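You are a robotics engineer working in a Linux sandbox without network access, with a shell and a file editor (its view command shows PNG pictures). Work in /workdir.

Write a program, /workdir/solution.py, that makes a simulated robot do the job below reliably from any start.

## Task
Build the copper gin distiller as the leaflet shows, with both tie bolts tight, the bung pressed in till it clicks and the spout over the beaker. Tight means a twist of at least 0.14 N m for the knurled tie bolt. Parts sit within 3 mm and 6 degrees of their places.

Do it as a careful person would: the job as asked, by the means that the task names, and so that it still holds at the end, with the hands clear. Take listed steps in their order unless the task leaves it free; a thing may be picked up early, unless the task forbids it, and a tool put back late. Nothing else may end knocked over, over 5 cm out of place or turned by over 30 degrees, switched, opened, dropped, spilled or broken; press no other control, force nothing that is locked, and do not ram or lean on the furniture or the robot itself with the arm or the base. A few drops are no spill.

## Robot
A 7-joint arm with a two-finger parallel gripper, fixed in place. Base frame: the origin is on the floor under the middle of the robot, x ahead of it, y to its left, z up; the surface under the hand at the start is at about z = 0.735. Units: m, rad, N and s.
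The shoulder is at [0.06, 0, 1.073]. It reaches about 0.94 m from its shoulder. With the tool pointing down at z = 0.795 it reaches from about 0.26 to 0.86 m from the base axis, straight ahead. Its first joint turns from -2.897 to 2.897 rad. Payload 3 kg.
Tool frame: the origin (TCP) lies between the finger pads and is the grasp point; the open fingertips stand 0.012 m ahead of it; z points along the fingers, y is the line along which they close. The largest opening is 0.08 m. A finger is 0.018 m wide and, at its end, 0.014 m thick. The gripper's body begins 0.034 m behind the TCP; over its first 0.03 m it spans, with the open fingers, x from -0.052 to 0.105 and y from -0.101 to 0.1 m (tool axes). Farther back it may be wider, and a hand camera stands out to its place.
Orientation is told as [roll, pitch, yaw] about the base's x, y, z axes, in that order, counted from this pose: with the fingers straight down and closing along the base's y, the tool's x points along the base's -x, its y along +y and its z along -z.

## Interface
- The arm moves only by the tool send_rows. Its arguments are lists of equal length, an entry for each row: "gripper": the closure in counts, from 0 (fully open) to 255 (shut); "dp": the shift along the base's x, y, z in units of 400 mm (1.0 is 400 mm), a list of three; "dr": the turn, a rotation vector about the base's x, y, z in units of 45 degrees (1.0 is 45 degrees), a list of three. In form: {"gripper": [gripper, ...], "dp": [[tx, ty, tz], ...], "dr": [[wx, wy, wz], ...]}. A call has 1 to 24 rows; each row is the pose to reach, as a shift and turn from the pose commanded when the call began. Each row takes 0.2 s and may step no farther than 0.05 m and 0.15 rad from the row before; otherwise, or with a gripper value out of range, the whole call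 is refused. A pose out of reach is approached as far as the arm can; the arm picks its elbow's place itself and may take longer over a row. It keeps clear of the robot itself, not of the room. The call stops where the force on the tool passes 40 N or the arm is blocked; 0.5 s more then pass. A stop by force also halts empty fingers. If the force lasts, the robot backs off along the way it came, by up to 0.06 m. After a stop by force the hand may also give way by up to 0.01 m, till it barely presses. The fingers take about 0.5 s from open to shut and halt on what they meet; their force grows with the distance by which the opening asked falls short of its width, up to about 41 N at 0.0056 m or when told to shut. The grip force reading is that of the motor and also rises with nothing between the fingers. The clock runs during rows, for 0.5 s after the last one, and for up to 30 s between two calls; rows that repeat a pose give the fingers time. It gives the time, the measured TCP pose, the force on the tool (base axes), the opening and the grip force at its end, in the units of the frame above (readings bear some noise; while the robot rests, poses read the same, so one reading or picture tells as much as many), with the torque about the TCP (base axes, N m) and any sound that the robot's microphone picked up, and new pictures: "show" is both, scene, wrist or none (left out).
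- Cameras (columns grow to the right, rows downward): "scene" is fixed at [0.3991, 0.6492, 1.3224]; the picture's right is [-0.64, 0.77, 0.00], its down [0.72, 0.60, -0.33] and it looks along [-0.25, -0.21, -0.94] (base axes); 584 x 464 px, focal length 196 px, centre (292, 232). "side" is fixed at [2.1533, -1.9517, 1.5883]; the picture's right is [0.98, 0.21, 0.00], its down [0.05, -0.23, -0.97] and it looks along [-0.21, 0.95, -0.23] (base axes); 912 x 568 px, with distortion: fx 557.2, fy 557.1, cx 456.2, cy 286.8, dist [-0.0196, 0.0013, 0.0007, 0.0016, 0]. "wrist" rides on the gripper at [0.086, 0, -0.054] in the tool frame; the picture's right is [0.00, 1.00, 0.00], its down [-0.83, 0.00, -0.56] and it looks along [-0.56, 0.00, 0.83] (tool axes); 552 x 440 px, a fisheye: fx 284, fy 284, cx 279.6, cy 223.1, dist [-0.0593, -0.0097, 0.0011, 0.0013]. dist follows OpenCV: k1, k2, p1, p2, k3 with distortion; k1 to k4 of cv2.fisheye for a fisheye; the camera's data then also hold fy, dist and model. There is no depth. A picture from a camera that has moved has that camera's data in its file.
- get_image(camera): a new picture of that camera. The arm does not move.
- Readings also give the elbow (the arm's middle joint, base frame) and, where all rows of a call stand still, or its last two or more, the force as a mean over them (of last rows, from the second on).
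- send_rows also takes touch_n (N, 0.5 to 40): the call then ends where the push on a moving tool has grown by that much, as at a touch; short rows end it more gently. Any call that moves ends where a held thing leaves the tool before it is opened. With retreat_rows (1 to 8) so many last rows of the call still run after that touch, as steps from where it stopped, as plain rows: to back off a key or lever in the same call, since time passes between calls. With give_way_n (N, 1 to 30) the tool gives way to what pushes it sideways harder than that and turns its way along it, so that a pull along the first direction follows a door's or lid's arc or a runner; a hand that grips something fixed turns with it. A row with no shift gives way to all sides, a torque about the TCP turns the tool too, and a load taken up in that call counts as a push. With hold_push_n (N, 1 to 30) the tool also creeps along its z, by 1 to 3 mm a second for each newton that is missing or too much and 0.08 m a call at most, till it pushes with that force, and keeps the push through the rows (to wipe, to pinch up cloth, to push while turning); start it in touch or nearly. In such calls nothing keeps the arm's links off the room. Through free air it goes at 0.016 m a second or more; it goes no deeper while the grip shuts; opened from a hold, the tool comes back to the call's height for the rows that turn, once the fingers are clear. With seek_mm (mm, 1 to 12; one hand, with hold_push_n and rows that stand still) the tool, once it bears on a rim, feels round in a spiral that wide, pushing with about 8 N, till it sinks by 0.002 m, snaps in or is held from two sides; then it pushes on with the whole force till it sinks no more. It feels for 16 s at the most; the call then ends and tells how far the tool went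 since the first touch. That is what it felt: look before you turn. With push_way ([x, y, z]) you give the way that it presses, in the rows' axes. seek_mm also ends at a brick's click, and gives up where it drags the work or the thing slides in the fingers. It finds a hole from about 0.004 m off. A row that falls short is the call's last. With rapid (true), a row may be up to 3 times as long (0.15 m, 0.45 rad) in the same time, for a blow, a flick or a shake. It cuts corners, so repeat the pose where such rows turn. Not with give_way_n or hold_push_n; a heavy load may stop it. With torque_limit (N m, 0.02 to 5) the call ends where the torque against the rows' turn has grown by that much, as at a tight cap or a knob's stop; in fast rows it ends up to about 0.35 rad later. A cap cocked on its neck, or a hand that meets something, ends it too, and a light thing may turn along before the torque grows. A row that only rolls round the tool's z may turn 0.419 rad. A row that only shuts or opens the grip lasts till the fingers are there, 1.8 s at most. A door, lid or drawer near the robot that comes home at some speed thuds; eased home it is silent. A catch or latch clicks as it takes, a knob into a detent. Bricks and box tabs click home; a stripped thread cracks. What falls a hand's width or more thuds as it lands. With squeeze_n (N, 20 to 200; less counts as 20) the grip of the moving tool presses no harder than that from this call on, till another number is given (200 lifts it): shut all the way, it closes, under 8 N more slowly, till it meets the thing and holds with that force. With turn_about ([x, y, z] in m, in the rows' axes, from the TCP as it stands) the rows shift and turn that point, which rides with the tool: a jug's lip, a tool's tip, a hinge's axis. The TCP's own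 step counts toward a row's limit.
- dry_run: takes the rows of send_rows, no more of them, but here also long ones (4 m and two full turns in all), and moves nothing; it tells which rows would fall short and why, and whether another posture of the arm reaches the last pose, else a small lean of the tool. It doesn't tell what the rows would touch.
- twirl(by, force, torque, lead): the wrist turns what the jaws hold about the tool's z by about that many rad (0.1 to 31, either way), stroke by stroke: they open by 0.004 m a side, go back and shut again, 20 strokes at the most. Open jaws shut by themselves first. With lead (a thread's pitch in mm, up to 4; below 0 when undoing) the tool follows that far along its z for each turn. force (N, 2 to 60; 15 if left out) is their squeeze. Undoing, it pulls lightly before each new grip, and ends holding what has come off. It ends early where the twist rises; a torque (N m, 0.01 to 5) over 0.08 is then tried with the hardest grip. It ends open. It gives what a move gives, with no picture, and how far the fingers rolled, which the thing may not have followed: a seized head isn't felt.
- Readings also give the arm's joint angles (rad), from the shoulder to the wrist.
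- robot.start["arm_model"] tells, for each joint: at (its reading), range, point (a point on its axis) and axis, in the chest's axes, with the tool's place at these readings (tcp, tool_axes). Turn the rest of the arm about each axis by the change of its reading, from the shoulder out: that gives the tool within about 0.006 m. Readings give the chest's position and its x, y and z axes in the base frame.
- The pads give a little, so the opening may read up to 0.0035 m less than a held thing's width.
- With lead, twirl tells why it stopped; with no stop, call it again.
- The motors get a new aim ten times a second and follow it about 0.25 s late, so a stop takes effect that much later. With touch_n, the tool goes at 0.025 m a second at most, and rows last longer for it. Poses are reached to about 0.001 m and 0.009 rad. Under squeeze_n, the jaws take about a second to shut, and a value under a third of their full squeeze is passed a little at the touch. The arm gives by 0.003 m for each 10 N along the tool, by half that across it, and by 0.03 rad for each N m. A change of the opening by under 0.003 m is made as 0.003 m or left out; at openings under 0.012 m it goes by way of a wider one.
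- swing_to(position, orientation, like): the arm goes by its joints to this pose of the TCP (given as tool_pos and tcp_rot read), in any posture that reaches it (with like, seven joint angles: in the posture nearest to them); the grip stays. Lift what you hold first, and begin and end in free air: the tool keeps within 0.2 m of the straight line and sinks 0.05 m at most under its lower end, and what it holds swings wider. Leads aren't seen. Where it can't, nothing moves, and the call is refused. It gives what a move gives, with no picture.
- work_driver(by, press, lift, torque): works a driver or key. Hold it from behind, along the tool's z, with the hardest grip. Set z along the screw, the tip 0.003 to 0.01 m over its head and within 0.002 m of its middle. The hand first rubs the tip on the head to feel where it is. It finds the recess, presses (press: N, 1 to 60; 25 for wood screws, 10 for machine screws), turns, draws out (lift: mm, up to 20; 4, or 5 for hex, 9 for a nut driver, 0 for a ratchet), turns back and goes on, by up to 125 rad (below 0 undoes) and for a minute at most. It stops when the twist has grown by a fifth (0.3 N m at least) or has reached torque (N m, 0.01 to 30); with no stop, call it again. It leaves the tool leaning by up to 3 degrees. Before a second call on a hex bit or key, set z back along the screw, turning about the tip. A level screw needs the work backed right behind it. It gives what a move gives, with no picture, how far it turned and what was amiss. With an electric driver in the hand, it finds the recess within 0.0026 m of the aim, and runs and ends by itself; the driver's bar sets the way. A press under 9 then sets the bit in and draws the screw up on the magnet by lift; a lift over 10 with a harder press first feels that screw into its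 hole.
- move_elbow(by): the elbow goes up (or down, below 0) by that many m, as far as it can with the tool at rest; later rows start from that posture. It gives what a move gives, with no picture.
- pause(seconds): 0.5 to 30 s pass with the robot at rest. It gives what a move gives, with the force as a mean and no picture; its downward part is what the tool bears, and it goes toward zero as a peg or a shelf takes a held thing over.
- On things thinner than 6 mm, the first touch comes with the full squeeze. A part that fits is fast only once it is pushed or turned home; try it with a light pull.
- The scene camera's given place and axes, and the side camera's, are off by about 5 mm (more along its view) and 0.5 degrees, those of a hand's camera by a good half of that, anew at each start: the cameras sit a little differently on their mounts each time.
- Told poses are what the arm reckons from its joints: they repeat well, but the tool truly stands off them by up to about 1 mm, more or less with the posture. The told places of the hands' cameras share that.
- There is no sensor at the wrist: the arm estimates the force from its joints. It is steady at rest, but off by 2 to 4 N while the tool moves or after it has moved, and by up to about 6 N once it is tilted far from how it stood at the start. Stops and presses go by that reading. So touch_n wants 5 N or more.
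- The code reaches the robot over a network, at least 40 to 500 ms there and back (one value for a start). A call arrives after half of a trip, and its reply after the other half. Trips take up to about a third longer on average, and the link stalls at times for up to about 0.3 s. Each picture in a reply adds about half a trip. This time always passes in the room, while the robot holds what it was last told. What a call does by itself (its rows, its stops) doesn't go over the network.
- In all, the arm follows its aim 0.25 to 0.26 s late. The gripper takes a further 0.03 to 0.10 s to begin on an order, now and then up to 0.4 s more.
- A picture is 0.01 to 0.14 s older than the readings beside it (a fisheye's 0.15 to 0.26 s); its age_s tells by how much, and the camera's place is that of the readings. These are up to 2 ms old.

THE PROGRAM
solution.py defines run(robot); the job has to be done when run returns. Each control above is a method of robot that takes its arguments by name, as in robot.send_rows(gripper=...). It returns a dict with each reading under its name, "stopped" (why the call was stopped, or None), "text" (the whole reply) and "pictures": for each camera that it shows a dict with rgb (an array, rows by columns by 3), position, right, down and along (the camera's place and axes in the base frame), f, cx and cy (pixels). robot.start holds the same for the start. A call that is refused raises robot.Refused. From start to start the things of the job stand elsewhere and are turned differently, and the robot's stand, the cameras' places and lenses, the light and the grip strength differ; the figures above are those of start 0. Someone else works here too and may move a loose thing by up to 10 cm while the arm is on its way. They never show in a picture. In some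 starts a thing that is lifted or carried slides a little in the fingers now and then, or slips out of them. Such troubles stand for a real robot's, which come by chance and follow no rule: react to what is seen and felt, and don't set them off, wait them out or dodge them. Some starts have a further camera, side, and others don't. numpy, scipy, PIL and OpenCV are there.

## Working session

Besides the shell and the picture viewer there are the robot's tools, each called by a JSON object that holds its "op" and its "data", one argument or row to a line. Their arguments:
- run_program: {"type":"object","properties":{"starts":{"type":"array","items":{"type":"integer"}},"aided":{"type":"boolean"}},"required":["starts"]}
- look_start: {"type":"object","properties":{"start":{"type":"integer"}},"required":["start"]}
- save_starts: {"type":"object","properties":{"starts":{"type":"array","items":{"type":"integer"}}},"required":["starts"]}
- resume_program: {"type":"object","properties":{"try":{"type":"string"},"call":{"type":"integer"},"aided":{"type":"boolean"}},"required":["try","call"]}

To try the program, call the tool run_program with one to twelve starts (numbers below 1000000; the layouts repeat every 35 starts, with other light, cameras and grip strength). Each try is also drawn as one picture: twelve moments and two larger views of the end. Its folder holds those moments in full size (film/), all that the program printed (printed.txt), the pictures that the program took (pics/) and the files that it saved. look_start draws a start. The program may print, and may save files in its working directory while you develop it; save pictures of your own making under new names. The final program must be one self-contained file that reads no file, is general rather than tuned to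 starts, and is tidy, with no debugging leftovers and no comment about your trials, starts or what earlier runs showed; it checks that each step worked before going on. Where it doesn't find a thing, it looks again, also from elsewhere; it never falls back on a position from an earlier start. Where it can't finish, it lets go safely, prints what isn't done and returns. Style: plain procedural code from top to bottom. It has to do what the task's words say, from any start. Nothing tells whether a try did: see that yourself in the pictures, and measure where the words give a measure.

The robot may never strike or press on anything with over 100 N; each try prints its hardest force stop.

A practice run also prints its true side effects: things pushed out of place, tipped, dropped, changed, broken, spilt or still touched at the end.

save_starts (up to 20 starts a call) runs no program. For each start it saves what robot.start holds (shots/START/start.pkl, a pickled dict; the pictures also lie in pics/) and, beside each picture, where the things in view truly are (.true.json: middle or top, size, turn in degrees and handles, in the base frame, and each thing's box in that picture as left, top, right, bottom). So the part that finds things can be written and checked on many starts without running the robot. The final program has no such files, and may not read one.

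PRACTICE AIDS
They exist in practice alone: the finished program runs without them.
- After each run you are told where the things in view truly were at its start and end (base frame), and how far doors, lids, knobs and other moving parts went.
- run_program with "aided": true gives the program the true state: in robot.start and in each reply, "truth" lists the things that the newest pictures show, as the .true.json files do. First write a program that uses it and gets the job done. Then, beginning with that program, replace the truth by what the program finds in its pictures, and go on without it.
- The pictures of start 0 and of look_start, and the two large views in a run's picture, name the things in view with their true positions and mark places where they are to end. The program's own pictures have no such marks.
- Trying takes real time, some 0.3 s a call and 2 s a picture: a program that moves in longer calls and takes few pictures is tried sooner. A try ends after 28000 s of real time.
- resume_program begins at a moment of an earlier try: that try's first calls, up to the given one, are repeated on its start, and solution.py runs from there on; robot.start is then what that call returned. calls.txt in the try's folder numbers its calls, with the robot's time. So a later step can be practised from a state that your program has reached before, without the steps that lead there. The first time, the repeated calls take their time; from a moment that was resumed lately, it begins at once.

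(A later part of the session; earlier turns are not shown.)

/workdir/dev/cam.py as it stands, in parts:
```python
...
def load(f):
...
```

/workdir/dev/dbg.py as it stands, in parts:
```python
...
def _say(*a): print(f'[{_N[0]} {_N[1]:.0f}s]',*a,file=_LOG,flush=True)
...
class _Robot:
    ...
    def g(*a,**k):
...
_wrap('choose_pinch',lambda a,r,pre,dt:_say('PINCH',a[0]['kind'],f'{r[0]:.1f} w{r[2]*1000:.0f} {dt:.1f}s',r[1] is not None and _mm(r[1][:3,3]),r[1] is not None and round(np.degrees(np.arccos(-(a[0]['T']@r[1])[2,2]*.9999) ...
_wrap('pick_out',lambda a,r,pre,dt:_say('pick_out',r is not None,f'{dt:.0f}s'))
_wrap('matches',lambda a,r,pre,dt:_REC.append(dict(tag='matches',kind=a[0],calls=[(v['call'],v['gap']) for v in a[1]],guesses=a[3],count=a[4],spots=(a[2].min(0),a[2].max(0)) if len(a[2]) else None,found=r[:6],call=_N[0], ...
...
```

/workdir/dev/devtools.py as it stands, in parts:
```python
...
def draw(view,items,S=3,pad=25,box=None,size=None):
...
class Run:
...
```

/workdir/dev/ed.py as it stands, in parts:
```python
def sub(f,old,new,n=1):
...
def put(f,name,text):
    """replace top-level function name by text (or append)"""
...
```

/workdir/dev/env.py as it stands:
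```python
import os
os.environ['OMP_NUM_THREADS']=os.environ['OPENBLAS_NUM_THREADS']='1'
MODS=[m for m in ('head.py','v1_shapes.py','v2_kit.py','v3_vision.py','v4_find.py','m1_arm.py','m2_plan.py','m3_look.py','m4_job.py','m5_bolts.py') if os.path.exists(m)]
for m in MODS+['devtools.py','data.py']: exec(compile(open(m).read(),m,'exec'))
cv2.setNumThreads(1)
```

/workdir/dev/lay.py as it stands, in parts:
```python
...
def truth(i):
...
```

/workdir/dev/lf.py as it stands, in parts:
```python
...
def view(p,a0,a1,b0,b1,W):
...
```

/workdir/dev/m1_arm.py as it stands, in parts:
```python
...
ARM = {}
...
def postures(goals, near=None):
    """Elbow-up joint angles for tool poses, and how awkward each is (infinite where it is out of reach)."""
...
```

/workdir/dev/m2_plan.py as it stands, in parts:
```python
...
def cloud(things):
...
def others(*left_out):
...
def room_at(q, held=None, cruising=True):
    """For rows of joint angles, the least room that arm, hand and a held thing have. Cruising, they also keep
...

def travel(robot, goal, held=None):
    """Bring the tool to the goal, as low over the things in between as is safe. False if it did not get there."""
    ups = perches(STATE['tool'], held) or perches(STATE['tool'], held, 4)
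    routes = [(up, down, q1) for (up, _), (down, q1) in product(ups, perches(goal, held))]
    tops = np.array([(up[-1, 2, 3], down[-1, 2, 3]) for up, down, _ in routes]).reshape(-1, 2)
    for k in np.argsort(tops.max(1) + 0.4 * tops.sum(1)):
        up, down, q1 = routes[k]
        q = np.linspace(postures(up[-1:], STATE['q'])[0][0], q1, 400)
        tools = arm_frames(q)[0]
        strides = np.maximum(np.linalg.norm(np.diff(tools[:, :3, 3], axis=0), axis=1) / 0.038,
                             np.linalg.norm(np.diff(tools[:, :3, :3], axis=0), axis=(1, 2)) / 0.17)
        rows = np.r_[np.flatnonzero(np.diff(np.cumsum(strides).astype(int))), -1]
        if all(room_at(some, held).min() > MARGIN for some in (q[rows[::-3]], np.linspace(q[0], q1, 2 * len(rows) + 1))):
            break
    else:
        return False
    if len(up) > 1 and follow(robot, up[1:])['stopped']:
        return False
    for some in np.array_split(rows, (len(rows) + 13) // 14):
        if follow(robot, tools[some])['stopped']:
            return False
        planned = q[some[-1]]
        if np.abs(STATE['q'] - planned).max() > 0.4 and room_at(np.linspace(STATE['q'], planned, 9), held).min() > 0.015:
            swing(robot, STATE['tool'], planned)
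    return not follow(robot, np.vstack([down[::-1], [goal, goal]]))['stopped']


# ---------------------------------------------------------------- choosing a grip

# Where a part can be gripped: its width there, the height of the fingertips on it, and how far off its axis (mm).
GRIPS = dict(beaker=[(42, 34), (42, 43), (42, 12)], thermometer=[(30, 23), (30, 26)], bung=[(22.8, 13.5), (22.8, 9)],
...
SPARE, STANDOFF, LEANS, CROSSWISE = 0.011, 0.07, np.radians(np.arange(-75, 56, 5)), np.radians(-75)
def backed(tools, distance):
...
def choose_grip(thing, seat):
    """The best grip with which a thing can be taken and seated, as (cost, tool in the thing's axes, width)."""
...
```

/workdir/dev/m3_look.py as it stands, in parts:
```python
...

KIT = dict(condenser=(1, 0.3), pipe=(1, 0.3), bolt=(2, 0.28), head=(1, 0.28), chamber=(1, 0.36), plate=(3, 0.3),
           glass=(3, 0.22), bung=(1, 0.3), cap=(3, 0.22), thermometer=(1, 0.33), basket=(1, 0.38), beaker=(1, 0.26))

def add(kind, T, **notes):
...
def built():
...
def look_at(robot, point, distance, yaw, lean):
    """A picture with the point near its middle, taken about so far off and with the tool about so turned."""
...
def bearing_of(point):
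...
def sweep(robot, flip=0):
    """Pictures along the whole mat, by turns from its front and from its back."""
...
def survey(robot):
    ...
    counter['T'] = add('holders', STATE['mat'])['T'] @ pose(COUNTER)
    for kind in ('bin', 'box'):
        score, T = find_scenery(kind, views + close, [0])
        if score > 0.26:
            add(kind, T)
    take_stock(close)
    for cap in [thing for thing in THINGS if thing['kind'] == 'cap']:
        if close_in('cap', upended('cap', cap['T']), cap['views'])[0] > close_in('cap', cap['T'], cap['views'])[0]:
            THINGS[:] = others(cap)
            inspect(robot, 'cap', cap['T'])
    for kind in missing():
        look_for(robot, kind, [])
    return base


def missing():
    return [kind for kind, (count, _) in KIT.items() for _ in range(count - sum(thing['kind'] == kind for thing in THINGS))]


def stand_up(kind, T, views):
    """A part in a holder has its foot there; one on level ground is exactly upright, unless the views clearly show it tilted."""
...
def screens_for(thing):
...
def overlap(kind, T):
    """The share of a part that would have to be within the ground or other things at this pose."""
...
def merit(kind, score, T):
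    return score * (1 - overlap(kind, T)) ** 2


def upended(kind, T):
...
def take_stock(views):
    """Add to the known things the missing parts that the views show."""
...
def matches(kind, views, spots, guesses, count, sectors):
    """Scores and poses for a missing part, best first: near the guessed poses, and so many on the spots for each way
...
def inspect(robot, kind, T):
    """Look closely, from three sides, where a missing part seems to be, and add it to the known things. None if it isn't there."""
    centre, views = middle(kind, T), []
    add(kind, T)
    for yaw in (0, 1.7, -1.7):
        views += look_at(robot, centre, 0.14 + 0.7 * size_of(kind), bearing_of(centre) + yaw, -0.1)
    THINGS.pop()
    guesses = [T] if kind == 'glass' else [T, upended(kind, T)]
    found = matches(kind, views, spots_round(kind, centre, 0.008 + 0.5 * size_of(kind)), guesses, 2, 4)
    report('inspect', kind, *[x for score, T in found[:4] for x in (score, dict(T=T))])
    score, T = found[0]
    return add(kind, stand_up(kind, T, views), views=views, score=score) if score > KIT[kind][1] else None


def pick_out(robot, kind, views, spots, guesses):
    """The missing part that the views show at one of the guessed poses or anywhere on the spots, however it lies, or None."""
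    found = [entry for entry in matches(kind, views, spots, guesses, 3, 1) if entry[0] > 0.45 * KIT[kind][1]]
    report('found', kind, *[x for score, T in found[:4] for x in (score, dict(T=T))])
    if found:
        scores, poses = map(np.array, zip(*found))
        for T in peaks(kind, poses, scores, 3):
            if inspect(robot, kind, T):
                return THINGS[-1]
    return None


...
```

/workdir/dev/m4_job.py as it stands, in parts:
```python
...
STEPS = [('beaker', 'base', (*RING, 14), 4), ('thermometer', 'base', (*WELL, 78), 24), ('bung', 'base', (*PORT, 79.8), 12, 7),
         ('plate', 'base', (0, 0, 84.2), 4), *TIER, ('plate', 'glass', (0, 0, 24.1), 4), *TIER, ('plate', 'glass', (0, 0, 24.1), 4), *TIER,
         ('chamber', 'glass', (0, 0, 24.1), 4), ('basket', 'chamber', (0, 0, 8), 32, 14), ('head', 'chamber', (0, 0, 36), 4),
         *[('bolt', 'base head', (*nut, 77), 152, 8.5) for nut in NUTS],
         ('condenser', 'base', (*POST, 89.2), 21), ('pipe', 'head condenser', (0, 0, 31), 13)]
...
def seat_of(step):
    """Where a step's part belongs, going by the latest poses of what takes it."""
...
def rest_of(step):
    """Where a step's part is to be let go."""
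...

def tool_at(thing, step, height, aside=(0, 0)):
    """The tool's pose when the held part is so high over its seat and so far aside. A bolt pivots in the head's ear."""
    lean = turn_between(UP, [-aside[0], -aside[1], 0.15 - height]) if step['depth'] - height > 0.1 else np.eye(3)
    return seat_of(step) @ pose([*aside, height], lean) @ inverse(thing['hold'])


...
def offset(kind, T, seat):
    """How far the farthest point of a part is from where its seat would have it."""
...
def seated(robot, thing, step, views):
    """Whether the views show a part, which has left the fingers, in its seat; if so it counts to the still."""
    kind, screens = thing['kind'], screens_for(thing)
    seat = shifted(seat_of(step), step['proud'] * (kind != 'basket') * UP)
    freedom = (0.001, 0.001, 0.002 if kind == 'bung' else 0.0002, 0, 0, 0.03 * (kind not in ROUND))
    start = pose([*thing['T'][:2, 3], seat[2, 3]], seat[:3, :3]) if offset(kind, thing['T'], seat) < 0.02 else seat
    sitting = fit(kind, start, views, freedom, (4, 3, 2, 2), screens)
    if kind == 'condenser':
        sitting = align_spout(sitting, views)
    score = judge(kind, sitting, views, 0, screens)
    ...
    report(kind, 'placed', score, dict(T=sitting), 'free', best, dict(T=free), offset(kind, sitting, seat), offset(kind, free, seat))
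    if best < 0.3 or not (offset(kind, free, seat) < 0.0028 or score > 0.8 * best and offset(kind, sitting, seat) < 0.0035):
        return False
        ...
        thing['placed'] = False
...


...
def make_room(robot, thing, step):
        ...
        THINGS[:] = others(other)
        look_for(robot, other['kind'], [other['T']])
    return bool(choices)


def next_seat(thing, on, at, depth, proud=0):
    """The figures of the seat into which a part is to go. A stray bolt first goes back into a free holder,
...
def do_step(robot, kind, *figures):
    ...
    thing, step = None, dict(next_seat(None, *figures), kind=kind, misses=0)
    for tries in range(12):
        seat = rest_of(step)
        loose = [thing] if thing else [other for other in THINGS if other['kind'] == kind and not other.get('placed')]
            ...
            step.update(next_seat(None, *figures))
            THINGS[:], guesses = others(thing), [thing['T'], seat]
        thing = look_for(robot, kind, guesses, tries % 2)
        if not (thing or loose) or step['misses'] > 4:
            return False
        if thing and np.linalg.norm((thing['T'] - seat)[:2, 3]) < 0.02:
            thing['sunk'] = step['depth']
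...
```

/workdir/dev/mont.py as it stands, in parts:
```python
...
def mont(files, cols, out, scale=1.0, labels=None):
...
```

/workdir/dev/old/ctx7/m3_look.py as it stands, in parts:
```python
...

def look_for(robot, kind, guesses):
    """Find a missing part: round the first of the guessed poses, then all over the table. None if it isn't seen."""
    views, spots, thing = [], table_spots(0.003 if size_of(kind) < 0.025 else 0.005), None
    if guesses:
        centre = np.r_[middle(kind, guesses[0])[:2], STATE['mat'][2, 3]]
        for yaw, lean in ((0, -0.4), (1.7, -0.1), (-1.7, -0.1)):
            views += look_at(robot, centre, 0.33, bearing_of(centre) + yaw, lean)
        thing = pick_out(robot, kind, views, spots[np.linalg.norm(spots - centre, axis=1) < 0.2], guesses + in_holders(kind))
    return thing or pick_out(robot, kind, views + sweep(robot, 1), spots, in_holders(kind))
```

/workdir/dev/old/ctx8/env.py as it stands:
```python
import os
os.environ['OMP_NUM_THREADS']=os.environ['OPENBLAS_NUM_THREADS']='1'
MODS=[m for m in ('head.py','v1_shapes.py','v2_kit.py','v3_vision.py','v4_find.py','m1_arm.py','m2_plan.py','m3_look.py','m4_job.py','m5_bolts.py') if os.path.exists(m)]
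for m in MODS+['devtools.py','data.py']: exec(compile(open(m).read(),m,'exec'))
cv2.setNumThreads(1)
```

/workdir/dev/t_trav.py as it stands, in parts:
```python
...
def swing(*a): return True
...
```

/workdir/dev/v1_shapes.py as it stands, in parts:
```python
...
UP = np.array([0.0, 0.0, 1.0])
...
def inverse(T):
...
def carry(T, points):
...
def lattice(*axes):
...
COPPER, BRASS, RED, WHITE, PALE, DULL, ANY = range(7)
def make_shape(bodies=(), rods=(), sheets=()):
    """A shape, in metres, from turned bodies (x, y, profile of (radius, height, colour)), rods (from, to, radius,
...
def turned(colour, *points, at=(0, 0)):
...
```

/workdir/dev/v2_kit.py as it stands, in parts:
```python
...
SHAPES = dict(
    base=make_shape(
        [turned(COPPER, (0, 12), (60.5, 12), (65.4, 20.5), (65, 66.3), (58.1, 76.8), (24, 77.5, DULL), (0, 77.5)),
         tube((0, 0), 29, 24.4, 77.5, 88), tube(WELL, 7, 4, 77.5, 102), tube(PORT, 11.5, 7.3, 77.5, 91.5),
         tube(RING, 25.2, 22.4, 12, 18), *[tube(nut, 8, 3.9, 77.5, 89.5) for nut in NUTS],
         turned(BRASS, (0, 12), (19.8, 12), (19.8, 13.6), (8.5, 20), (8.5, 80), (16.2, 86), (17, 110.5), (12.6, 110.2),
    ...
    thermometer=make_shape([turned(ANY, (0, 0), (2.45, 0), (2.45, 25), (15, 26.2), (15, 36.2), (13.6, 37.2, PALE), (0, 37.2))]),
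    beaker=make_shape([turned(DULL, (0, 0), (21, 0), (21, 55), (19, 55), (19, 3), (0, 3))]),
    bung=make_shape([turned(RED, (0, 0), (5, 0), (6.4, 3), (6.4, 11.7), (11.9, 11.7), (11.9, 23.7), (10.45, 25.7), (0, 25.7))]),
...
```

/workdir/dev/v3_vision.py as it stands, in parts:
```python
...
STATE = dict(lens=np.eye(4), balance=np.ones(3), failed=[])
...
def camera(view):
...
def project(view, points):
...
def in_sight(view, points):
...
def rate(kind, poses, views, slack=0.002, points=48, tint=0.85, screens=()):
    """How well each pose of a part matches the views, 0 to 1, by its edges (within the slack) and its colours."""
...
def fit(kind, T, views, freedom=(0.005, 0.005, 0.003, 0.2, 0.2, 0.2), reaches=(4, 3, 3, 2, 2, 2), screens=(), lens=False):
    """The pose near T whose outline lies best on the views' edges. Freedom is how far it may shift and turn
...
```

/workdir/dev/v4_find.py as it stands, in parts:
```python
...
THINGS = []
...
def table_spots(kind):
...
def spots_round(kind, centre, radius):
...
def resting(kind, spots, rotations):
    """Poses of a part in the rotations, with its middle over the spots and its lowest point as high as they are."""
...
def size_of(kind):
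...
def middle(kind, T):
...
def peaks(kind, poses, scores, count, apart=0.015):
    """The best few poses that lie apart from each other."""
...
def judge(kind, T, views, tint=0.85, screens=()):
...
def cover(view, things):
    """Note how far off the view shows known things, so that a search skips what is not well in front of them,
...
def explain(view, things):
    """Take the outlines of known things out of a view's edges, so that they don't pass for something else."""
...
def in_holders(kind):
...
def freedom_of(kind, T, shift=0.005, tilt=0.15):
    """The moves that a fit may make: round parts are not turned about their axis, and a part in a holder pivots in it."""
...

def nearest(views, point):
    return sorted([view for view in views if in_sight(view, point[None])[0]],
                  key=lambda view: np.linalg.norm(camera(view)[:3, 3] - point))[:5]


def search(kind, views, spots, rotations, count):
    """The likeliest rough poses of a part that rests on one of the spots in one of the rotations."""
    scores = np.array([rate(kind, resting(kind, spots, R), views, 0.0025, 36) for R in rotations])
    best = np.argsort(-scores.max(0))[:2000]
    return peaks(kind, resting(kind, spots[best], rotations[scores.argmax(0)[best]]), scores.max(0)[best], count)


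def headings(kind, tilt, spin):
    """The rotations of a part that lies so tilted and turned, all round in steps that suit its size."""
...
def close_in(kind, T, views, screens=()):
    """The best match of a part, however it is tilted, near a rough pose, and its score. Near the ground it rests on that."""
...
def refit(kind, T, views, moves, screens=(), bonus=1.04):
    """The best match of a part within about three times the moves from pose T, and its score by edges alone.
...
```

```bash
cd /workdir/dev; python tr.py 023_start12 beaker 150 405 | cut -c1-1500; grep -E "found beaker|beaker placed|hold beaker|confirm beaker" ../runs/023_start12/log.txt | sed -E 's/REPORT //; s/([0-9])\.[0-9]([],])/\1\2/g; s/, /,/g' | cut -c1-200 | sed -n '6,40p'
```

```text
150 receiving beaker [43, -165, 21, 150, 90]
160 receiving beaker [43, -175, 21, 154, 89]
161 receiving beaker [41, -174, 21, 160, 91]
269 receiving beaker [41, -175, 45, 160, 91]
271 receiving beaker [41, -175, 76, 160, 91]
272 receiving beaker [50, -214, 56, 248, 74]
273 receiving beaker [50, -161, 74, -28, 41]
276 receiving beaker [50, -160, 34, -28, 40]
277 receiving beaker [47, -173, 32, -15, 17]
278 receiving beaker [43, -181, 27, -15, 0]
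316 receiving beaker [44, -182, 52, -14, 0]
318 receiving beaker [44, -182, 82, -14, 0]
319 receiving beaker [-16, -163, 125, -69, 68]
321 receiving beaker [47, -164, 99, 149, 93]
322 receiving beaker [48, -164, 67, 148, 93]
324 receiving beaker [48, -163, 25, 149, 93]
325 receiving beaker [52, -165, 21, 151, 91]
364 receiving beaker [52, -166, 45, 150, 91]
365 receiving beaker [52, -165, 75, 150, 91]
366 receiving beaker [85, -165, 90, 122, 46]
367 receiving beaker [125, -53, 160, 79, 0]
368 receiving beaker [125, -52, 70, 78, 1]
370 receiving beaker [126, -53, 49, 79, 1]
373 receiving beaker [126, -52, 41, 79, 0]
[121 276s] hold beaker 0.62 d [-0,0,-0] rot [0,0,-0]
[138 307s] found beaker 0.3145 [29,-189,20] tilt 90.4 0.2825 [23,-284,6] tilt 53.4 0.2757 [34,-317,25] tilt 105.8 0.2705 [104,-209,21] tilt 90.3
[155 350s] confirm beaker True 0.45 d [0,0,0] [56,-141,20] tilt 89.7
[158 354s] confirm beaker True 0.58 d [0,0,0] [56,-141,20] tilt 89.9
[177 385s] found beaker 0.33 [29,-284,5] tilt 54.8 0.319 [90,-103,24] tilt 77.9 0.2281 [53,-150,38] tilt 100.4 0.2251 [148,-31,39] tilt 101.6
[194 424s] confirm beaker False 0.02 d [0,0,0] [25,-287,8] tilt 70.1
[208 448s] found beaker 0.2775 [42,-297,7] tilt 70.3 0.2477 [26,-204,25] tilt 98.3 0.2187 [118,-189,31] tilt 100.3 0.2069 [-9,-140,58] tilt 154.5
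[236 510s] confirm beaker False 0.07 d [0,0,0] [10,-185,26] tilt 95.3
[248 530s] found beaker 0.4531 [50,-148,19] tilt 90.4 0.265 [86,-33,42] tilt 104.9 0.1698 [1,-283,49] tilt 166.1 0.159 [16,-178,27] tilt 96.2
[264 577s] confirm beaker True 0.51 d [-0,0,-0] [49,-148,20] tilt 90.3
[267 581s] confirm beaker True 0.54 d [0,0,0] [49,-148,20] tilt 90.6
[275 601s] hold beaker 0.45 d [-0,0,-0] rot [0,1,-0]
[292 634s] found beaker 0.4788 [42,-180,0] tilt 0.1 0.4341 [41,-179,56] tilt 177.6 0.2906 [90,-103,23] tilt 73.6 0.2849 [24,-286,5] tilt 54.0
[310 709s] confirm beaker True 0.58 d [-0,-0,0] [42,-180,55] tilt 179.7
[313 713s] confirm beaker True 0.51 d [0,-3,-4] [42,-182,50] tilt 171.8
[323 740s] hold beaker 0.52 d [0,-0,2] rot [0,-0,0]
[340 773s] found beaker 0.3398 [38,-189,19] tilt 88.7 0.3364 [65,-141,20] tilt 90.7 0.2928 [90,-102,24] tilt 77.0 0.291 [35,-287,6] tilt 55.4
[359 828s] confirm beaker True 0.48 d [-0,-0,-0] [65,-141,21] tilt 91.5
[362 832s] confirm beaker True 0.59 d [-0,-0,0] [65,-141,21] tilt 91.4
[369 845s] hold beaker 0.5 d [-0,0,0] rot [0,-0,0]
[371 847s] hold beaker 0.44 d [0,-0,0] rot [0,0,-0]
[376 854s] beaker placed 0.3922 [125,-51,14] tilt 0.0 free 0.5221 [124,-51,15] tilt 2.3 0.0001 0.0038
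[390 878s] found beaker 0.3017 [126,-53,11] tilt 1.9 0.3012 [125,-52,12] tilt 1.9 0.2984 [125,-50,11] tilt 0.4 0.2557 [125,-51,67] tilt 178.0
[403 913s] beaker placed 0.4377 [125,-52,13] tilt 0.0 free 0.4344 [125,-52,13] tilt 0.3 0.0007 0.001
```

```bash
cd /workdir/dev; cat > tmp.py <<'E'
exec(open('env.py').read())
R=Run('023_start12'); ims=[]
for call in (101,151,260,305,353,403):
    r=[r for r in R.rec if r['tag']=='matches' and r['call']==call][0]; R.load(r); V=[R.view(*c) for c in r['calls']]; s,T=r['found'][0]
    k=max(c for c in R.truth if c<=call and any('beaker' in t['name'] for t in R.truth[c])); print(call,round(s,2),round(close_in('beaker',upended('beaker',T),V)[0],2),[(t.get('tilt'),t['yaw']) for t in R.truth[k] if 'beaker' in t['name']])
    for v in V:
        uv=project(v,cloud([dict(kind='beaker',T=T)])); box=np.r_[np.maximum(uv.min(0)-8,0),uv.max(0)+8].astype(int); im=draw(v,[],box=box,size=200); S=200/max(box[2:]-box[:2])
        cv2.circle(im,((project(v,carry(T,0.055*UP))-box[:2])*S).astype(int).tolist(),3,(0,255,0),-1); ims.append(im)
mont(ims,6,'m1.png')
E
python tmp.py
```

```text
101 0.58 0.58 [(0, -163.0)]
151 0.61 0.56 [(90, 60.0)]
260 0.63 0.59 [(91, 70.0)]
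305 0.62 0.58 [(0, -105.0)]
353 0.64 0.56 [(91, 60.0)]
403 0.43 0.58 [(0, -11.0)]
```

View /workdir/dev/m1.png

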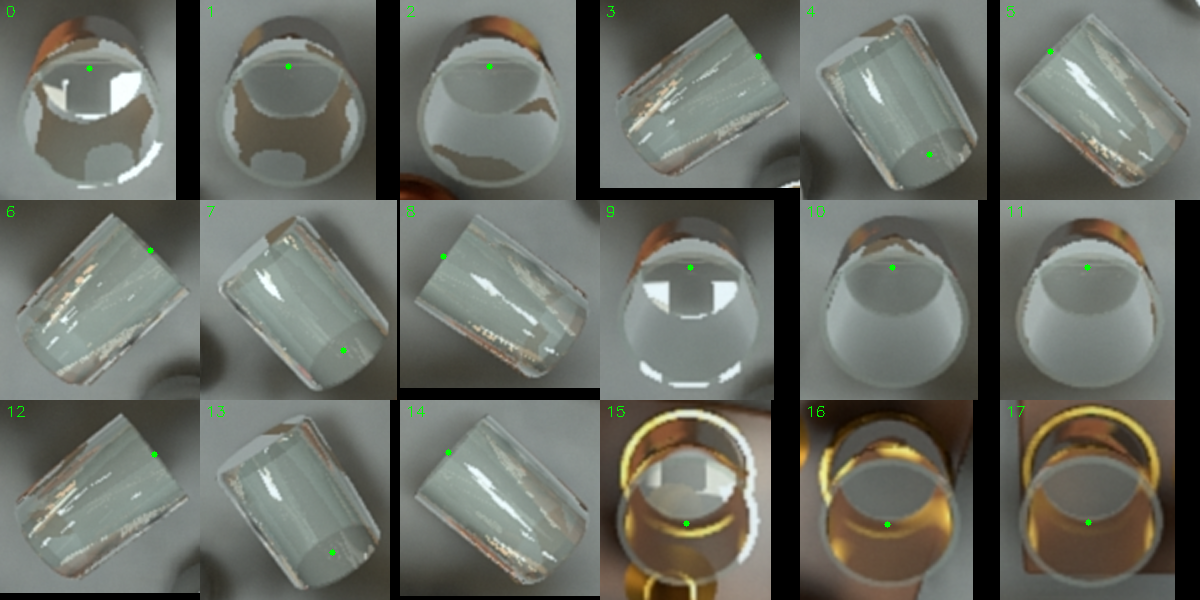

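```bash
cd /workdir/dev; cat > tmp.py <<'E'
exec(open('env.py').read())
sets=[]
R=Run('023_start12')
for call in (101,305,151,260,353):
    r=[r for r in R.rec if r['tag']=='matches' and r['call']==call][0]; R.load(r); V=[R.view(*c) for c in r['calls']]; s,T=r['found'][0]
    sets.append((R,r,V,upended('beaker',T) if T[2,2]<-.9 else T))
R=Run('022_start9'); r=[r for r in R.rec if r['tag']=='matches' and r['call']>190][2]; R.load(r); V=[R.view(*c) for c in r['calls']]
T=resting('beaker',carry(STATE['mat'],[.241,-.016,0])[None],headings('beaker',90,0)[-1])[0]; sets.append((R,r,V,T))
def sc(T,V): T=fit('beaker',T,V,freedom_of('beaker',T,0.002,0.1),(4,3,2,2,2)); return judge('beaker',T,V)
for ro,ri,b,h in ((21,19,3,55),(21,19.5,3,55),(21,19.5,2,55),(21,19.5,1.5,55),(21,19.5,4,55),(21,19.8,2,55),(20.7,19.2,2,55),(21.2,19.5,2,55),(21,19,2,55),(21,19.3,2.5,54.6)):
    SHAPES['beaker']=make_shape([turned(DULL,(0,0),(ro,0),(ro,h),(ri,h),(ri,b),(0,b))]); o=''
    for R,r,V,T in sets: R.load(r); o+=f' {sc(T,V):.2f}/{sc(upended("beaker",T),V):.2f}'
    print(ro,ri,b,h,o)
E
python tmp.py
```

```text
21 19 3 55  0.58/0.58 0.57/0.62 0.60/0.56 0.63/0.57 0.63/0.57 0.59/0.58
21 19.5 3 55  0.55/0.59 0.57/0.62 0.58/0.54 0.61/0.54 0.61/0.54 0.58/0.55
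21 19.5 2 55  0.55/0.59 0.57/0.62 0.57/0.54 0.61/0.54 0.61/0.54 0.58/0.55
21 19.5 1.5 55  0.55/0.58 0.57/0.63 0.57/0.54 0.61/0.55 0.61/0.54 0.58/0.55
21 19.5 4 55  0.55/0.59 0.56/0.62 0.58/0.54 0.62/0.55 0.61/0.54 0.59/0.55
21 19.8 2 55  0.54/0.59 0.57/0.61 0.55/0.47 0.59/0.48 0.59/0.48 0.55/0.52
20.7 19.2 2 55  0.56/0.58 0.58/0.62 0.59/0.52 0.61/0.54 0.61/0.52 0.54/0.52
21.2 19.5 2 55  0.55/0.57 0.56/0.60 0.58/0.54 0.62/0.55 0.61/0.55 0.61/0.58
21 19 2 55  0.58/0.58 0.57/0.62 0.60/0.56 0.63/0.57 0.63/0.57 0.59/0.59
21 19.3 2.5 54.6  0.58/0.59 0.57/0.62 0.60/0.48 0.63/0.51 0.62/0.48 0.57/0.57
```

```bash
cd /workdir/dev; python - <<'E'
from ed import *
sub('v2_kit.py',"(21, 55), (19, 55), (19, 3), (0, 3)","(21, 55), (19.4, 55), (19.4, 3), (0, 3)")
E
cat > tmp.py <<'E'
exec(open('env.py').read())
R=Run('023_start12'); g=lambda call:[r for r in R.rec if r['tag']=='matches' and r['call']==call][0]; ims=[]
for call,c2 in ((138,151),(177,260),(208,260),(248,260),(340,353)):
    T=g(c2)['found'][0][1]; r=g(call); R.load(r); V=[R.view(*c) for c in r['calls']]; I=inverse(STATE['mat']); a=judge('beaker',T,V)
    for v in V: cover(v,[t for t in others(*built()) if t['kind']!='holders']); explain(v,screens_for(None))
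    lo,hi=r['spots']; sp=spots_round('beaker',(lo+hi)/2,0.2)
    print(call,'true %.2f %.2f rough %.2f'%(a,judge('beaker',T,V),rate('beaker',T[None],V,.0025,36)[0]),[(round(float(rate('beaker',X[None],V,.0025,36)[0]),2),round(float(rate('beaker',X[None],V,.0012,150)[0]),2),int(1e3*np.linalg.norm(middle('beaker',X)-middle('beaker',T))),round(abs(float(X[:3,2]@T[:3,2])),1)) for X in search('beaker',V,sp,headings('beaker',90,0),8)])
    if call in (177,208): ims+=[draw(v,[('beaker',T)],size=200,pad=30) for v in V]
mont(ims,6,'m1.png')
E
python tmp.py
```

```text
138 true 0.30 0.30 rough 0.24 [(0.3, 0.24, 85, 0.4), (0.28, 0.21, 47, 0.0), (0.27, 0.19, 114, 0.8), (0.25, 0.17, 125, 0.9), (0.24, 0.16, 119, 0.9), (0.23, 0.13, 116, 0.9), (0.26, 0.2, 100, 0.2), (0.24, 0.16, 85, 0.8)]
177 true 0.35 0.35 rough 0.27 [(0.29, 0.22, 115, 0.9), (0.3, 0.24, 94, 0.5), (0.28, 0.2, 152, 0.9), (0.27, 0.2, 54, 0.9), (0.28, 0.23, 114, 0.2), (0.24, 0.15, 100, 0.9), (0.24, 0.18, 77, 0.9), (0.25, 0.19, 64, 0.9)]
208 true 0.31 0.31 rough 0.25 [(0.28, 0.21, 116, 1.0), (0.25, 0.19, 40, 0.0), (0.25, 0.19, 56, 1.0), (0.25, 0.18, 122, 1.0), (0.24, 0.17, 15, 0.0), (0.23, 0.12, 163, 0.9), (0.24, 0.18, 112, 1.0), (0.23, 0.14, 112, 1.0)]
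248 true 0.41 0.41 rough 0.31 [(0.3, 0.29, 0, 1.0), (0.26, 0.15, 127, 1.0), (0.27, 0.19, 51, 0.9), (0.26, 0.23, 108, 1.0), (0.25, 0.2, 95, 0.5), (0.23, 0.15, 109, 0.9), (0.24, 0.17, 47, 0.2), (0.24, 0.18, 108, 0.9)]
340 true 0.31 0.31 rough 0.26 [(0.31, 0.25, 82, 0.4), (0.28, 0.21, 45, 0.1), (0.26, 0.18, 129, 0.9), (0.27, 0.22, 96, 0.2), (0.24, 0.16, 155, 0.8), (0.25, 0.17, 94, 0.8), (0.26, 0.19, 6, 0.1), (0.24, 0.16, 73, 0.8)]
```

```bash
cd /workdir/dev; cat > e1.py <<'E'
from ed import *
put('v4_find.py','nearest','''
def nearest(views, point):
    around = point + lattice(*[[-0.008, 0, 0.008]] * 3)
    return sorted([view for view in views if in_sight(view, around).mean() > 0.25],
                  key=lambda view: np.linalg.norm(camera(view)[:3, 3] - point))[:5]
''')
put('v4_find.py','search','''
def search(kind, views, spots, rotations, count):
    """The likeliest rough poses of a part that rests on one of the spots in one of the rotations."""
    scores = np.array([rate(kind, resting(kind, spots, R), views, 0.0025, 36) for R in rotations])
    turns, places = np.unravel_index(np.argsort(-scores.ravel())[:min(3000, 40 + scores.size // 30)], scores.shape)
    poses = resting(kind, spots[places] + lattice([-0.0012, 0.0012], [-0.0012, 0.0012], [0])[:, None], rotations[turns])
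    return peaks(kind, poses, rate(kind, poses, views, 0.0012, 120) + 0.3 * np.tile(scores[turns, places], 4), count)
''')
E
python e1.py; python tmp.py
```

```text
138 true 0.30 0.30 rough 0.24 [(0.3, 0.27, 85, 0.4), (0.27, 0.22, 48, 0.0), (0.25, 0.23, 99, 0.2), (0.27, 0.21, 133, 0.8), (0.29, 0.21, 107, 0.8), (0.23, 0.23, 1, 1.0), (0.24, 0.21, 115, 0.9), (0.26, 0.18, 145, 0.8)]
177 true 0.35 0.35 rough 0.27 [(0.31, 0.26, 94, 0.5), (0.29, 0.24, 110, 0.2), (0.25, 0.25, 2, 1.0), (0.28, 0.21, 151, 0.9), (0.28, 0.22, 55, 0.9), (0.29, 0.21, 114, 0.9), (0.25, 0.21, 49, 0.0), (0.24, 0.21, 140, 0.9)]
208 true 0.31 0.31 rough 0.25 [(0.25, 0.27, 2, 1.0), (0.3, 0.23, 120, 1.0), (0.26, 0.21, 43, 0.0), (0.23, 0.22, 130, 0.8), (0.25, 0.2, 56, 1.0), (0.25, 0.19, 114, 1.0), (0.26, 0.19, 124, 1.0), (0.24, 0.2, 68, 1.0)]
248 true 0.41 0.41 rough 0.31 [(0.31, 0.28, 0, 1.0), (0.24, 0.23, 108, 1.0), (0.25, 0.22, 108, 0.9), (0.27, 0.21, 96, 0.5), (0.27, 0.19, 128, 1.0), (0.24, 0.2, 47, 0.0), (0.22, 0.22, 105, 1.0), (0.26, 0.19, 50, 0.9)]
340 true 0.31 0.31 rough 0.26 [(0.31, 0.27, 82, 0.4), (0.26, 0.27, 1, 1.0), (0.28, 0.23, 48, 0.1), (0.28, 0.23, 91, 0.2), (0.26, 0.2, 130, 0.9), (0.25, 0.2, 127, 0.8), (0.27, 0.2, 94, 0.8), (0.25, 0.19, 75, 0.8)]
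```

```bash
cd /workdir/dev; cat > tmp.py <<'E'
exec(open('env.py').read())
np.set_printoptions(precision=2,suppress=True,linewidth=150)
R=Run('023_start16'); r=[r for r in R.rec if r['tag']=='state' and r['call']==83][0]; R.load(r)
t=[t for t in THINGS if t['kind']=='thermometer'][0]; step=dict(next_seat(None,*STEPS[1][1:]),kind='thermometer'); c,G,w=choose_grip(t,rest_of(step)); STATE['gap']=.0415
def follow(robot,path,**k):
    print('follow'); q,c=postures(np.array(path))
    for T,a,b in list(zip(path,q,c))[-9:]: print('  ',T[:3,3].round(3).tolist(),a,round(b,2))
    STATE.update(tool=path[-1],q=q[-1]); return dict(stopped=None)
travel(None,backed(t['T']@G,STANDOFF)); print(postures([t['T']@G])); print(ARM['limits'].T)
r=[r for r in R.rec if r['tag']=='confirm thermometer']; print([(x['call'],x['tool'][:3,3].round(3),x['tool'][:3,2],postures([x['tool']])) for x in r])
E
python tmp.py; grep -h "reach\|REFUSED" ../runs/02*/log.txt ../runs/019*/log.txt | grep -o "joint [0-9] at its end\|REFUSED.*\|row [0-9]*: [a-ik-z][^;]*" | sort | uniq -c;  grep -c "reach" ../runs/02*/log.txt | grep -v ":0"
```

```text
follow
   [0.421, 0.065, 0.885] [ 0.31 -0.15 -0.02  2.85  1.71  0.22 -2.12] 0.94
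follow
   [0.426, 0.004, 0.892] [ 0.01 -0.2  -0.01  2.87  1.52  0.41 -1.59] 0.81
   [0.424, -0.009, 0.893] [-0.05 -0.21 -0.01  2.88  1.48  0.45 -1.48] 0.78
   [0.421, -0.021, 0.895] [-0.1  -0.22 -0.01  2.88  1.45  0.49 -1.37] 0.76
   [0.418, -0.033, 0.896] [-0.16 -0.22 -0.01  2.89  1.41  0.53 -1.27] 0.75
   [0.413, -0.045, 0.897] [-0.22 -0.23 -0.01  2.89  1.37  0.57 -1.16] 0.73
   [0.408, -0.056, 0.899] [-0.28 -0.24 -0.01  2.9   1.33  0.61 -1.05] 0.71
   [0.402, -0.066, 0.9] [-0.33 -0.25 -0.01  2.9   1.3   0.65 -0.95] 0.7
   [0.395, -0.076, 0.901] [-0.39 -0.26 -0.01  2.91  1.26  0.69 -0.84] 0.69
   [0.387, -0.086, 0.903] [-0.45 -0.27 -0.02  2.91  1.22  0.73 -0.74] 0.67
follow
   [0.339, -0.125, 0.909] [-0.73 -0.31 -0.02  2.94  1.04  0.92 -0.21] 0.64
   [0.328, -0.13, 0.91] [-0.78 -0.32 -0.02  2.94  1.01  0.96 -0.11] 0.64
   [0.317, -0.135, 0.912] [-0.84 -0.33 -0.02  2.95  0.97  1.   -0.01] 0.63
   [0.305, -0.139, 0.913] [-0.89 -0.34 -0.02  2.95  0.94  1.04  0.1 ] 0.63
   [0.294, -0.143, 0.915] [-0.94 -0.35 -0.03  2.96  0.9   1.08  0.2 ] 0.64
   [0.281, -0.145, 0.916] [-1.   -0.36 -0.03  2.96  0.87  1.12  0.3 ] 0.64
   [0.269, -0.147, 0.918] [-1.05 -0.37 -0.03  2.97  0.83  1.15  0.4 ] 0.64
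   [0.257, -0.148, 0.919] [-1.11 -0.37 -0.03  2.97  0.8   1.19  0.49] 0.64
   [0.255, -0.148, 0.92] [-1.12 -0.37 -0.03  2.97  0.79  1.2   0.51] 0.64
follow
   [0.255, -0.148, 0.92] [-1.12 -0.37 -0.03  2.97  0.79  1.2   0.51] 0.64
   [0.255, -0.148, 0.89] [-1.1  -0.25 -0.02  2.96  0.85  1.11  0.42] 0.64
   [0.255, -0.148, 0.86] [-1.08 -0.12 -0.02  2.95  0.92  1.04  0.33] 0.59
   [0.241, -0.137, 0.83] [-1.09 -0.01 -0.02  2.96  0.98  0.97  0.21] 0.68
   [0.241, -0.137, 0.83] [-1.09 -0.01 -0.02  2.96  0.98  0.97  0.21] 0.68
   [0.241, -0.137, 0.83] [-1.09 -0.01 -0.02  2.96  0.98  0.97  0.21] 0.68
(array([[-0.86,  0.19, -0.  ,  2.93,  1.33,  0.88,  0.02]]), array([0.82]))
[[-2.86 -1.73 -2.86  0.1  -2.86 -0.58 -3.65]
 [ 2.86  1.73  2.86  3.04  2.86  3.12  2.08]]
[(116, array([ 0.23, -0.14,  0.82]), array([ 0.64,  0.58, -0.5 ]), (array([[-1.27,  0.13, -0.03,  2.94,  1.08,  1.09,  0.07]]), array([0.68]))), (119, array([ 0.27, -0.09,  0.78]), array([ 0.63,  0.58, -0.51]), (array([[-1.  ,  0.28, -0.02,  2.93,  1.42,  1.03, -0.08]]), array([0.87])))]
      1 REFUSED it found no way there; nothing moved
      7 joint 4 at its end
      2 row 2: the arm is stretched
      3 row 3: the arm is stretched
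../runs/022_start1/log.txt:2
../runs/023_start16/log.txt:7
```

```bash
cd /workdir/dev; cat > e1.py <<'E'
from ed import *
sub('m2_plan.py','''def travel(robot''','''def cruise(robot, path, q, held):
    """Follow poses through free air. Where the arm's own choice of posture ends at a joint's limit, or strays far from
    the planned angles q, it goes on to those by its joints. False if it did not get there."""
    stopped = follow(robot, path)['stopped']
    if stopped == 'out of reach' or not stopped and np.abs(STATE['q'] - q).max() > 0.4:
        if room_at(np.linspace(STATE['q'], q, 12), held, False).min() > 0.015 and swing(robot, path[-1], q):
            return True
    return not stopped


def travel(robot''')
s=open('m2_plan.py').read(); a=s.index("    if len(up) > 1 and follow"); b=s.index("\n\n# ---------------------------------------------------------------- choosing a grip")
s=s[:a]+'''    legs = [(up[1:], q[0])] + [(tools[some], q[some[-1]]) for some in np.array_split(rows, (len(rows) + 13) // 14)]
    legs.append((np.vstack([down[::-1], [goal, goal]]), postures(goal[None], q1)[0][0]))
    return all(cruise(robot, path, planned, held) for path, planned in legs if len(path))
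'''+s[b:]
open('m2_plan.py','w').write(s)
sub('m3_look.py',"beaker=(1, 0.26)","beaker=(1, 0.35)")
sub('m3_look.py',"    return score * (1 - overlap(kind, T)) ** 2\n",'''    """A match's score, less for overlap, and for the plain bottom of a cup, which any view of its top would match too."""
    return score * (1 - overlap(kind, T)) ** 2 * (0.8 if T[2, 2] < -0.9 and kind in ('beaker', 'chamber', 'basket') else 1)
''')
put('m3_look.py','inspect','''
def look_round(robot, kind, T):
    """Close pictures, from three sides, of where a part seems to be."""
    centre, views = middle(kind, T), []
    add(kind, T)
    for yaw in (0, 1.7, -1.7):
        views += look_at(robot, centre, 0.14 + 0.7 * size_of(kind), bearing_of(centre) + yaw, -0.1)
    THINGS.pop()
    return views


def inspect(robot, kind, T):
    """Look closely where a missing part seems to be. Gives the best match there, as a thing."""
    views, guesses = look_round(robot, kind, T), [T] if kind == 'glass' else [T, upended(kind, T)]
    found = matches(kind, views, spots_round(kind, middle(kind, T), 0.008 + 0.5 * size_of(kind)), guesses, 2, 4)
    report('inspect', kind, *[x for score, T in found[:4] for x in (score, dict(T=T))])
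    return dict(kind=kind, T=stand_up(kind, found[0][1], views), views=views, score=found[0][0])
''')
put('m3_look.py','pick_out','''
def pick_out(robot, kind, views, spots, guesses, seen):
    """Inspect the likeliest places of a missing part, at the guessed poses or on the spots, that are not yet among
    the things seen; add to those, till one is beyond doubt. Tells whether one is."""
    found = [(score, T) for score, T in matches(kind, views, spots, guesses, 6, 1) if score > 0.45 * KIT[kind][1]]
    report('found', kind, *[x for score, T in found[:4] for x in (score, dict(T=T))])
    limit = len(seen) + 4
    for _, T in found:
        if len(seen) < limit and all(np.linalg.norm(middle(kind, T) - thing['sought']) > 0.025 for thing in seen):
            seen.append(dict(inspect(robot, kind, T), sought=middle(kind, T)))
            if seen[-1]['score'] > KIT[kind][1] + 0.1 * (kind != 'bolt'):
                return True
    return False
''')
put('m3_look.py','look_for','''
def look_for(robot, kind, guesses):
    """Find a missing part, round the first of the guessed poses, then all over the table from one side and the other,
    and add it to the known things. None if it isn't seen."""
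    views, seen = [], []
    if guesses:
        centre = np.r_[middle(kind, guesses[0])[:2], STATE['mat'][2, 3]]
        for yaw, lean in ((0, -0.4), (1.7, -0.1), (-1.7, -0.1)):
            views += look_at(robot, centre, 0.33, bearing_of(centre) + yaw, lean)
    if not (guesses and pick_out(robot, kind, views, spots_round(kind, centre, 0.2), guesses + in_holders(kind), seen)):
        for flip in (1, 0):
            if pick_out(robot, kind, views * flip + sweep(robot, flip), table_spots(kind), in_holders(kind), seen):
                break
    best = max(seen, key=lambda thing: thing['score'], default=None)
    return add(**best) if best and best['score'] > KIT[kind][1] else None
''')
sub('m3_look.py','''            THINGS[:] = others(cap)
            inspect(robot, 'cap', cap['T'])''','''            THINGS[:] = others(cap)
            look_for(robot, 'cap', [cap['T']])''')
sub('m4_job.py',"look_for(robot, kind, guesses, tries % 2)","look_for(robot, kind, guesses)")
sub('m4_job.py',"    for tries in range(12):\n        seat","    for _ in range(12):\n        seat")
sub('m4_job.py','''            THINGS[:], guesses = others(thing), [thing['T'], seat]
''','''            THINGS[:], guesses = others(thing), [thing['T'], seat]
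            if over_seat(thing, step) and seated(robot, thing, step, look_round(robot, kind, seat)):
                break
''')
sub('m4_job.py',"        if thing and np.linalg.norm((thing['T'] - seat)[:2, 3]) < 0.02:","        if thing and over_seat(thing, step):")
sub('m4_job.py','''def tool_at(thing''','''def over_seat(thing, step):
    return np.linalg.norm((thing['T'] - seat_of(step))[:2, 3]) < 0.02


def tool_at(thing''')
sub('m4_job.py','''    sitting = fit(kind, start, views, freedom, (4, 3, 2, 2), screens)
''','''    sitting = refit(kind, start, views, np.diag(freedom), screens, 1.1)[1]
''')
sub('dbg.py',"_say('pick_out',r is not None,","_say('pick_out',r,")
E
python e1.py; cat > t_seat.py <<'E'
exec(open('env.py').read())
OUT=[]
def report(*a): OUT.append(a)
def reach_knob(r,b): return 0.008
for name in sys.argv[1].split(','):
    R=Run(name); rs=[r for r in R.rec if r['tag'].startswith('seated')]; line=name[4:]
    for prev,r in zip([None]+rs,rs):
        kind=r['tag'][7:]
        for src in (r,prev):
            if src is None or src is prev and prev['tag']==r['tag'] and kind!='bolt': continue
            R.load(r); v=R.view(src['call'],src['gap']); th=[t for t in THINGS if t['kind']==kind and 'hold' in t]
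            if not th: continue
            n=sum(1 for x in R.rec if x['tag']=='state' and x['call']<r['call'])-1; n-=n>17
            t=max(th,key=lambda t:t['T'][2,3]) if kind!='bolt' else min(th,key=lambda t:np.linalg.norm((t['T']-r['tool'])[:2,3])); t['placed']=False
            step=dict(next_seat(None,*STEPS[n][1:]),kind=kind); assert STEPS[n][0]==kind
            ok=seated(None,t,step,[v]); o=OUT[-1]
            if src is r: line+=f" {kind[:3]}{'' if ok else '-NO'}{o[2]*100:.0f}"+(f'({o[5]*100:.0f},{o[7]*1e3:.1f},{o[8]*1e3:.1f})' if o[2]<.85*o[5] or not ok else '')
            else: line+=f"/{'YES' if ok else ''}{o[2]*100:.0f}"
    print(line,flush=True)
E
python t_seat.py 023_start12,023_start14,023_start16 > /tmp/a.txt 2>&1 & python t_seat.py 023_start15,023_start18; wait; cat /tmp/a.txt
```

```text
Traceback (most recent call last):
  File "/workdir/dev/t_seat.py", line 5, in <module>
    for name in sys.argv[1].split(','):
                ^^^
NameError: name 'sys' is not defined. Did you forget to import 'sys'?Traceback (most recent call last):
  File "/workdir/dev/t_seat.py", line 5, in <module>
    for name in sys.argv[1].split(','):
                ^^^
NameError: name 'sys' is not defined. Did you forget to import 'sys'?
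```

```bash
cd /workdir/dev; sed -i 's/^import os$/import os,sys/' env.py; python t_seat.py 023_start12,023_start14,023_start16 > /tmp/a.txt 2>&1 & python t_seat.py 023_start15,023_start18; wait; cat /tmp/a.txt
```

```text
start15 bea65 the82/0 bun79/6 pla48/35 cap62/19 gla76/24 pla74/22 cap65/26 gla66/22 pla61/23 cap63/18 gla68/YES31 cha73/23 bas65/16 hea55/15 bol50/14 bol34(46,1.0,2.2)/3 con45/4 pip59/7
start18 bea43 the82/0 bun82/17 pla53/YES38 cap68/9 gla73/25 pla54/19 cap70/12 gla68/20 pla63/16 cap60/0 gla67/25 cha68/15 bas63/7 hea49/12 bol44/6 bol31/8 con50/5 pip64/8
start12 bea-NO40(54,0.1,3.3) the72/10 bun78/18 pla49/31 cap66/16 gla77/28 pla62/24 cap68/7 gla67/28 pla70/10 cap69/27 gla74/YES27 cha74/21 bas58/12 hea51/13 bol49/10 bol45/0 con48/1 pip59/8
start14 bea62 the83/0 bun72/27 pla50/YES28 cap63/8 gla75/YES30 pla59/17 cap67/15 gla70/24 pla65/20 cap73/16 gla72/24 cha72/20 bas66/14 hea57/9 bol48/0 bol40/11 con47/6 pip62/9
start16 bea60 the77/9 bun80/19 pla50/YES32 cap64/6 gla71/14 pla52/23 cap56/24 gla74/23 pla75/21 cap70/24 gla74/25 cha72/15 bas64/17
```

```bash
cd /workdir/dev; cat > e1.py <<'E'
from ed import *
s=open('m3_look.py').read(); a=s.index("KIT = dict("); b=s.index("\n\n\ndef add")
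s=s[:a]+'''# The parts: how many there are, the least score of a match, and the score that leaves no doubt.
KIT = dict(condenser=(1, 0.3, 0.4), pipe=(1, 0.3, 0.42), bolt=(2, 0.28, 0.3), head=(1, 0.28, 0.42), chamber=(1, 0.36, 0.46),
           plate=(3, 0.3, 0.42), glass=(3, 0.22, 0.42), bung=(1, 0.3, 0.4), cap=(3, 0.22, 0.4), thermometer=(1, 0.33, 0.45),
           basket=(1, 0.38, 0.48), beaker=(1, 0.35, 0.42))'''+s[b:]
open('m3_look.py','w').write(s)
sub('m3_look.py',"KIT[kind][1] + 0.1 * (kind != 'bolt'):","KIT[kind][2]:")
sub('m3_look.py',"for kind, (count, _) in KIT.items() for _ in range(count - sum(","for kind in KIT for _ in range(KIT[kind][0] - sum(")
sub('m3_look.py',"    return dict(kind=kind, T=stand_up(kind, found[0][1], views), views=views, score=found[0][0])","    score, T = found[0]\n    return dict(kind=kind, T=stand_up(kind, T, views), views=views if score > KIT[kind][1] else [], score=score)")
sub('m4_job.py',"    if best < 0.3 or not (offset(kind, free, seat) < 0.0028 or score > 0.8 * best and offset(kind, sitting, seat) < 0.0035):",
"    least = 0.43 if kind in ('plate', 'glass') else 0.3\n    if not (best > least and offset(kind, free, seat) < 0.0028 or score > max(least, 0.8 * best) and offset(kind, sitting, seat) < 0.0035):")
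E
python e1.py; python t_seat.py 023_start12,023_start14,023_start16 > /tmp/a.txt 2>&1 & python t_seat.py 023_start15,023_start18 > /tmp/b.txt; wait; cat /tmp/a.txt /tmp/b.txt | grep -o "[a-z]*-NO[^ ]*\|[^ ]*YES[^ ]*"; cat > t_stock.py <<'E'
exec(open('env.py').read())
import time
for name in sys.argv[1].split(','):
    R=Run(name); r=[r for r in R.rec if r['tag']=='state'][0]; R.load(r); old=[t for t in THINGS if t['kind'] in KIT]; THINGS[:]=[t for t in THINGS if t['kind'] not in KIT]
    end=int([l for l in open(R.dir+'/log.txt') if '] stock' in l][0].split()[0][1:]); V=[R.view(c) for c in R.calls if c<=end][3:]; t0=time.time(); take_stock(V)
    d=lambda t:min([np.linalg.norm(middle(t['kind'],t['T'])-middle(t['kind'],o['T'])) for o in old if o['kind']==t['kind']],default=1)*1e3
    print(name,round(time.time()-t0),missing(),' '.join(f"{t['kind'][:3]}{t['score']*100:.0f}"+(f'({d(t):.0f})' if d(t)>2 else '') for t in THINGS if t['kind'] in KIT),flush=True)
E
python t_stock.py 023_start12,023_start14,023_start15,023_start16,022_start1,022_start2 > /tmp/a.txt 2>&1 & python t_stock.py 023_start17,023_start18,022_start3,022_start5,022_start9,022_start11 > /tmp/b.txt 2>&1; wait; cat /tmp/a.txt /tmp/b.txt
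```

```text
bea-NO40(54,0.1,3.3)
Still running in the background as job /tmp/bash_jobs.1000/93b5f8e7dff2 (pid 5255).
```

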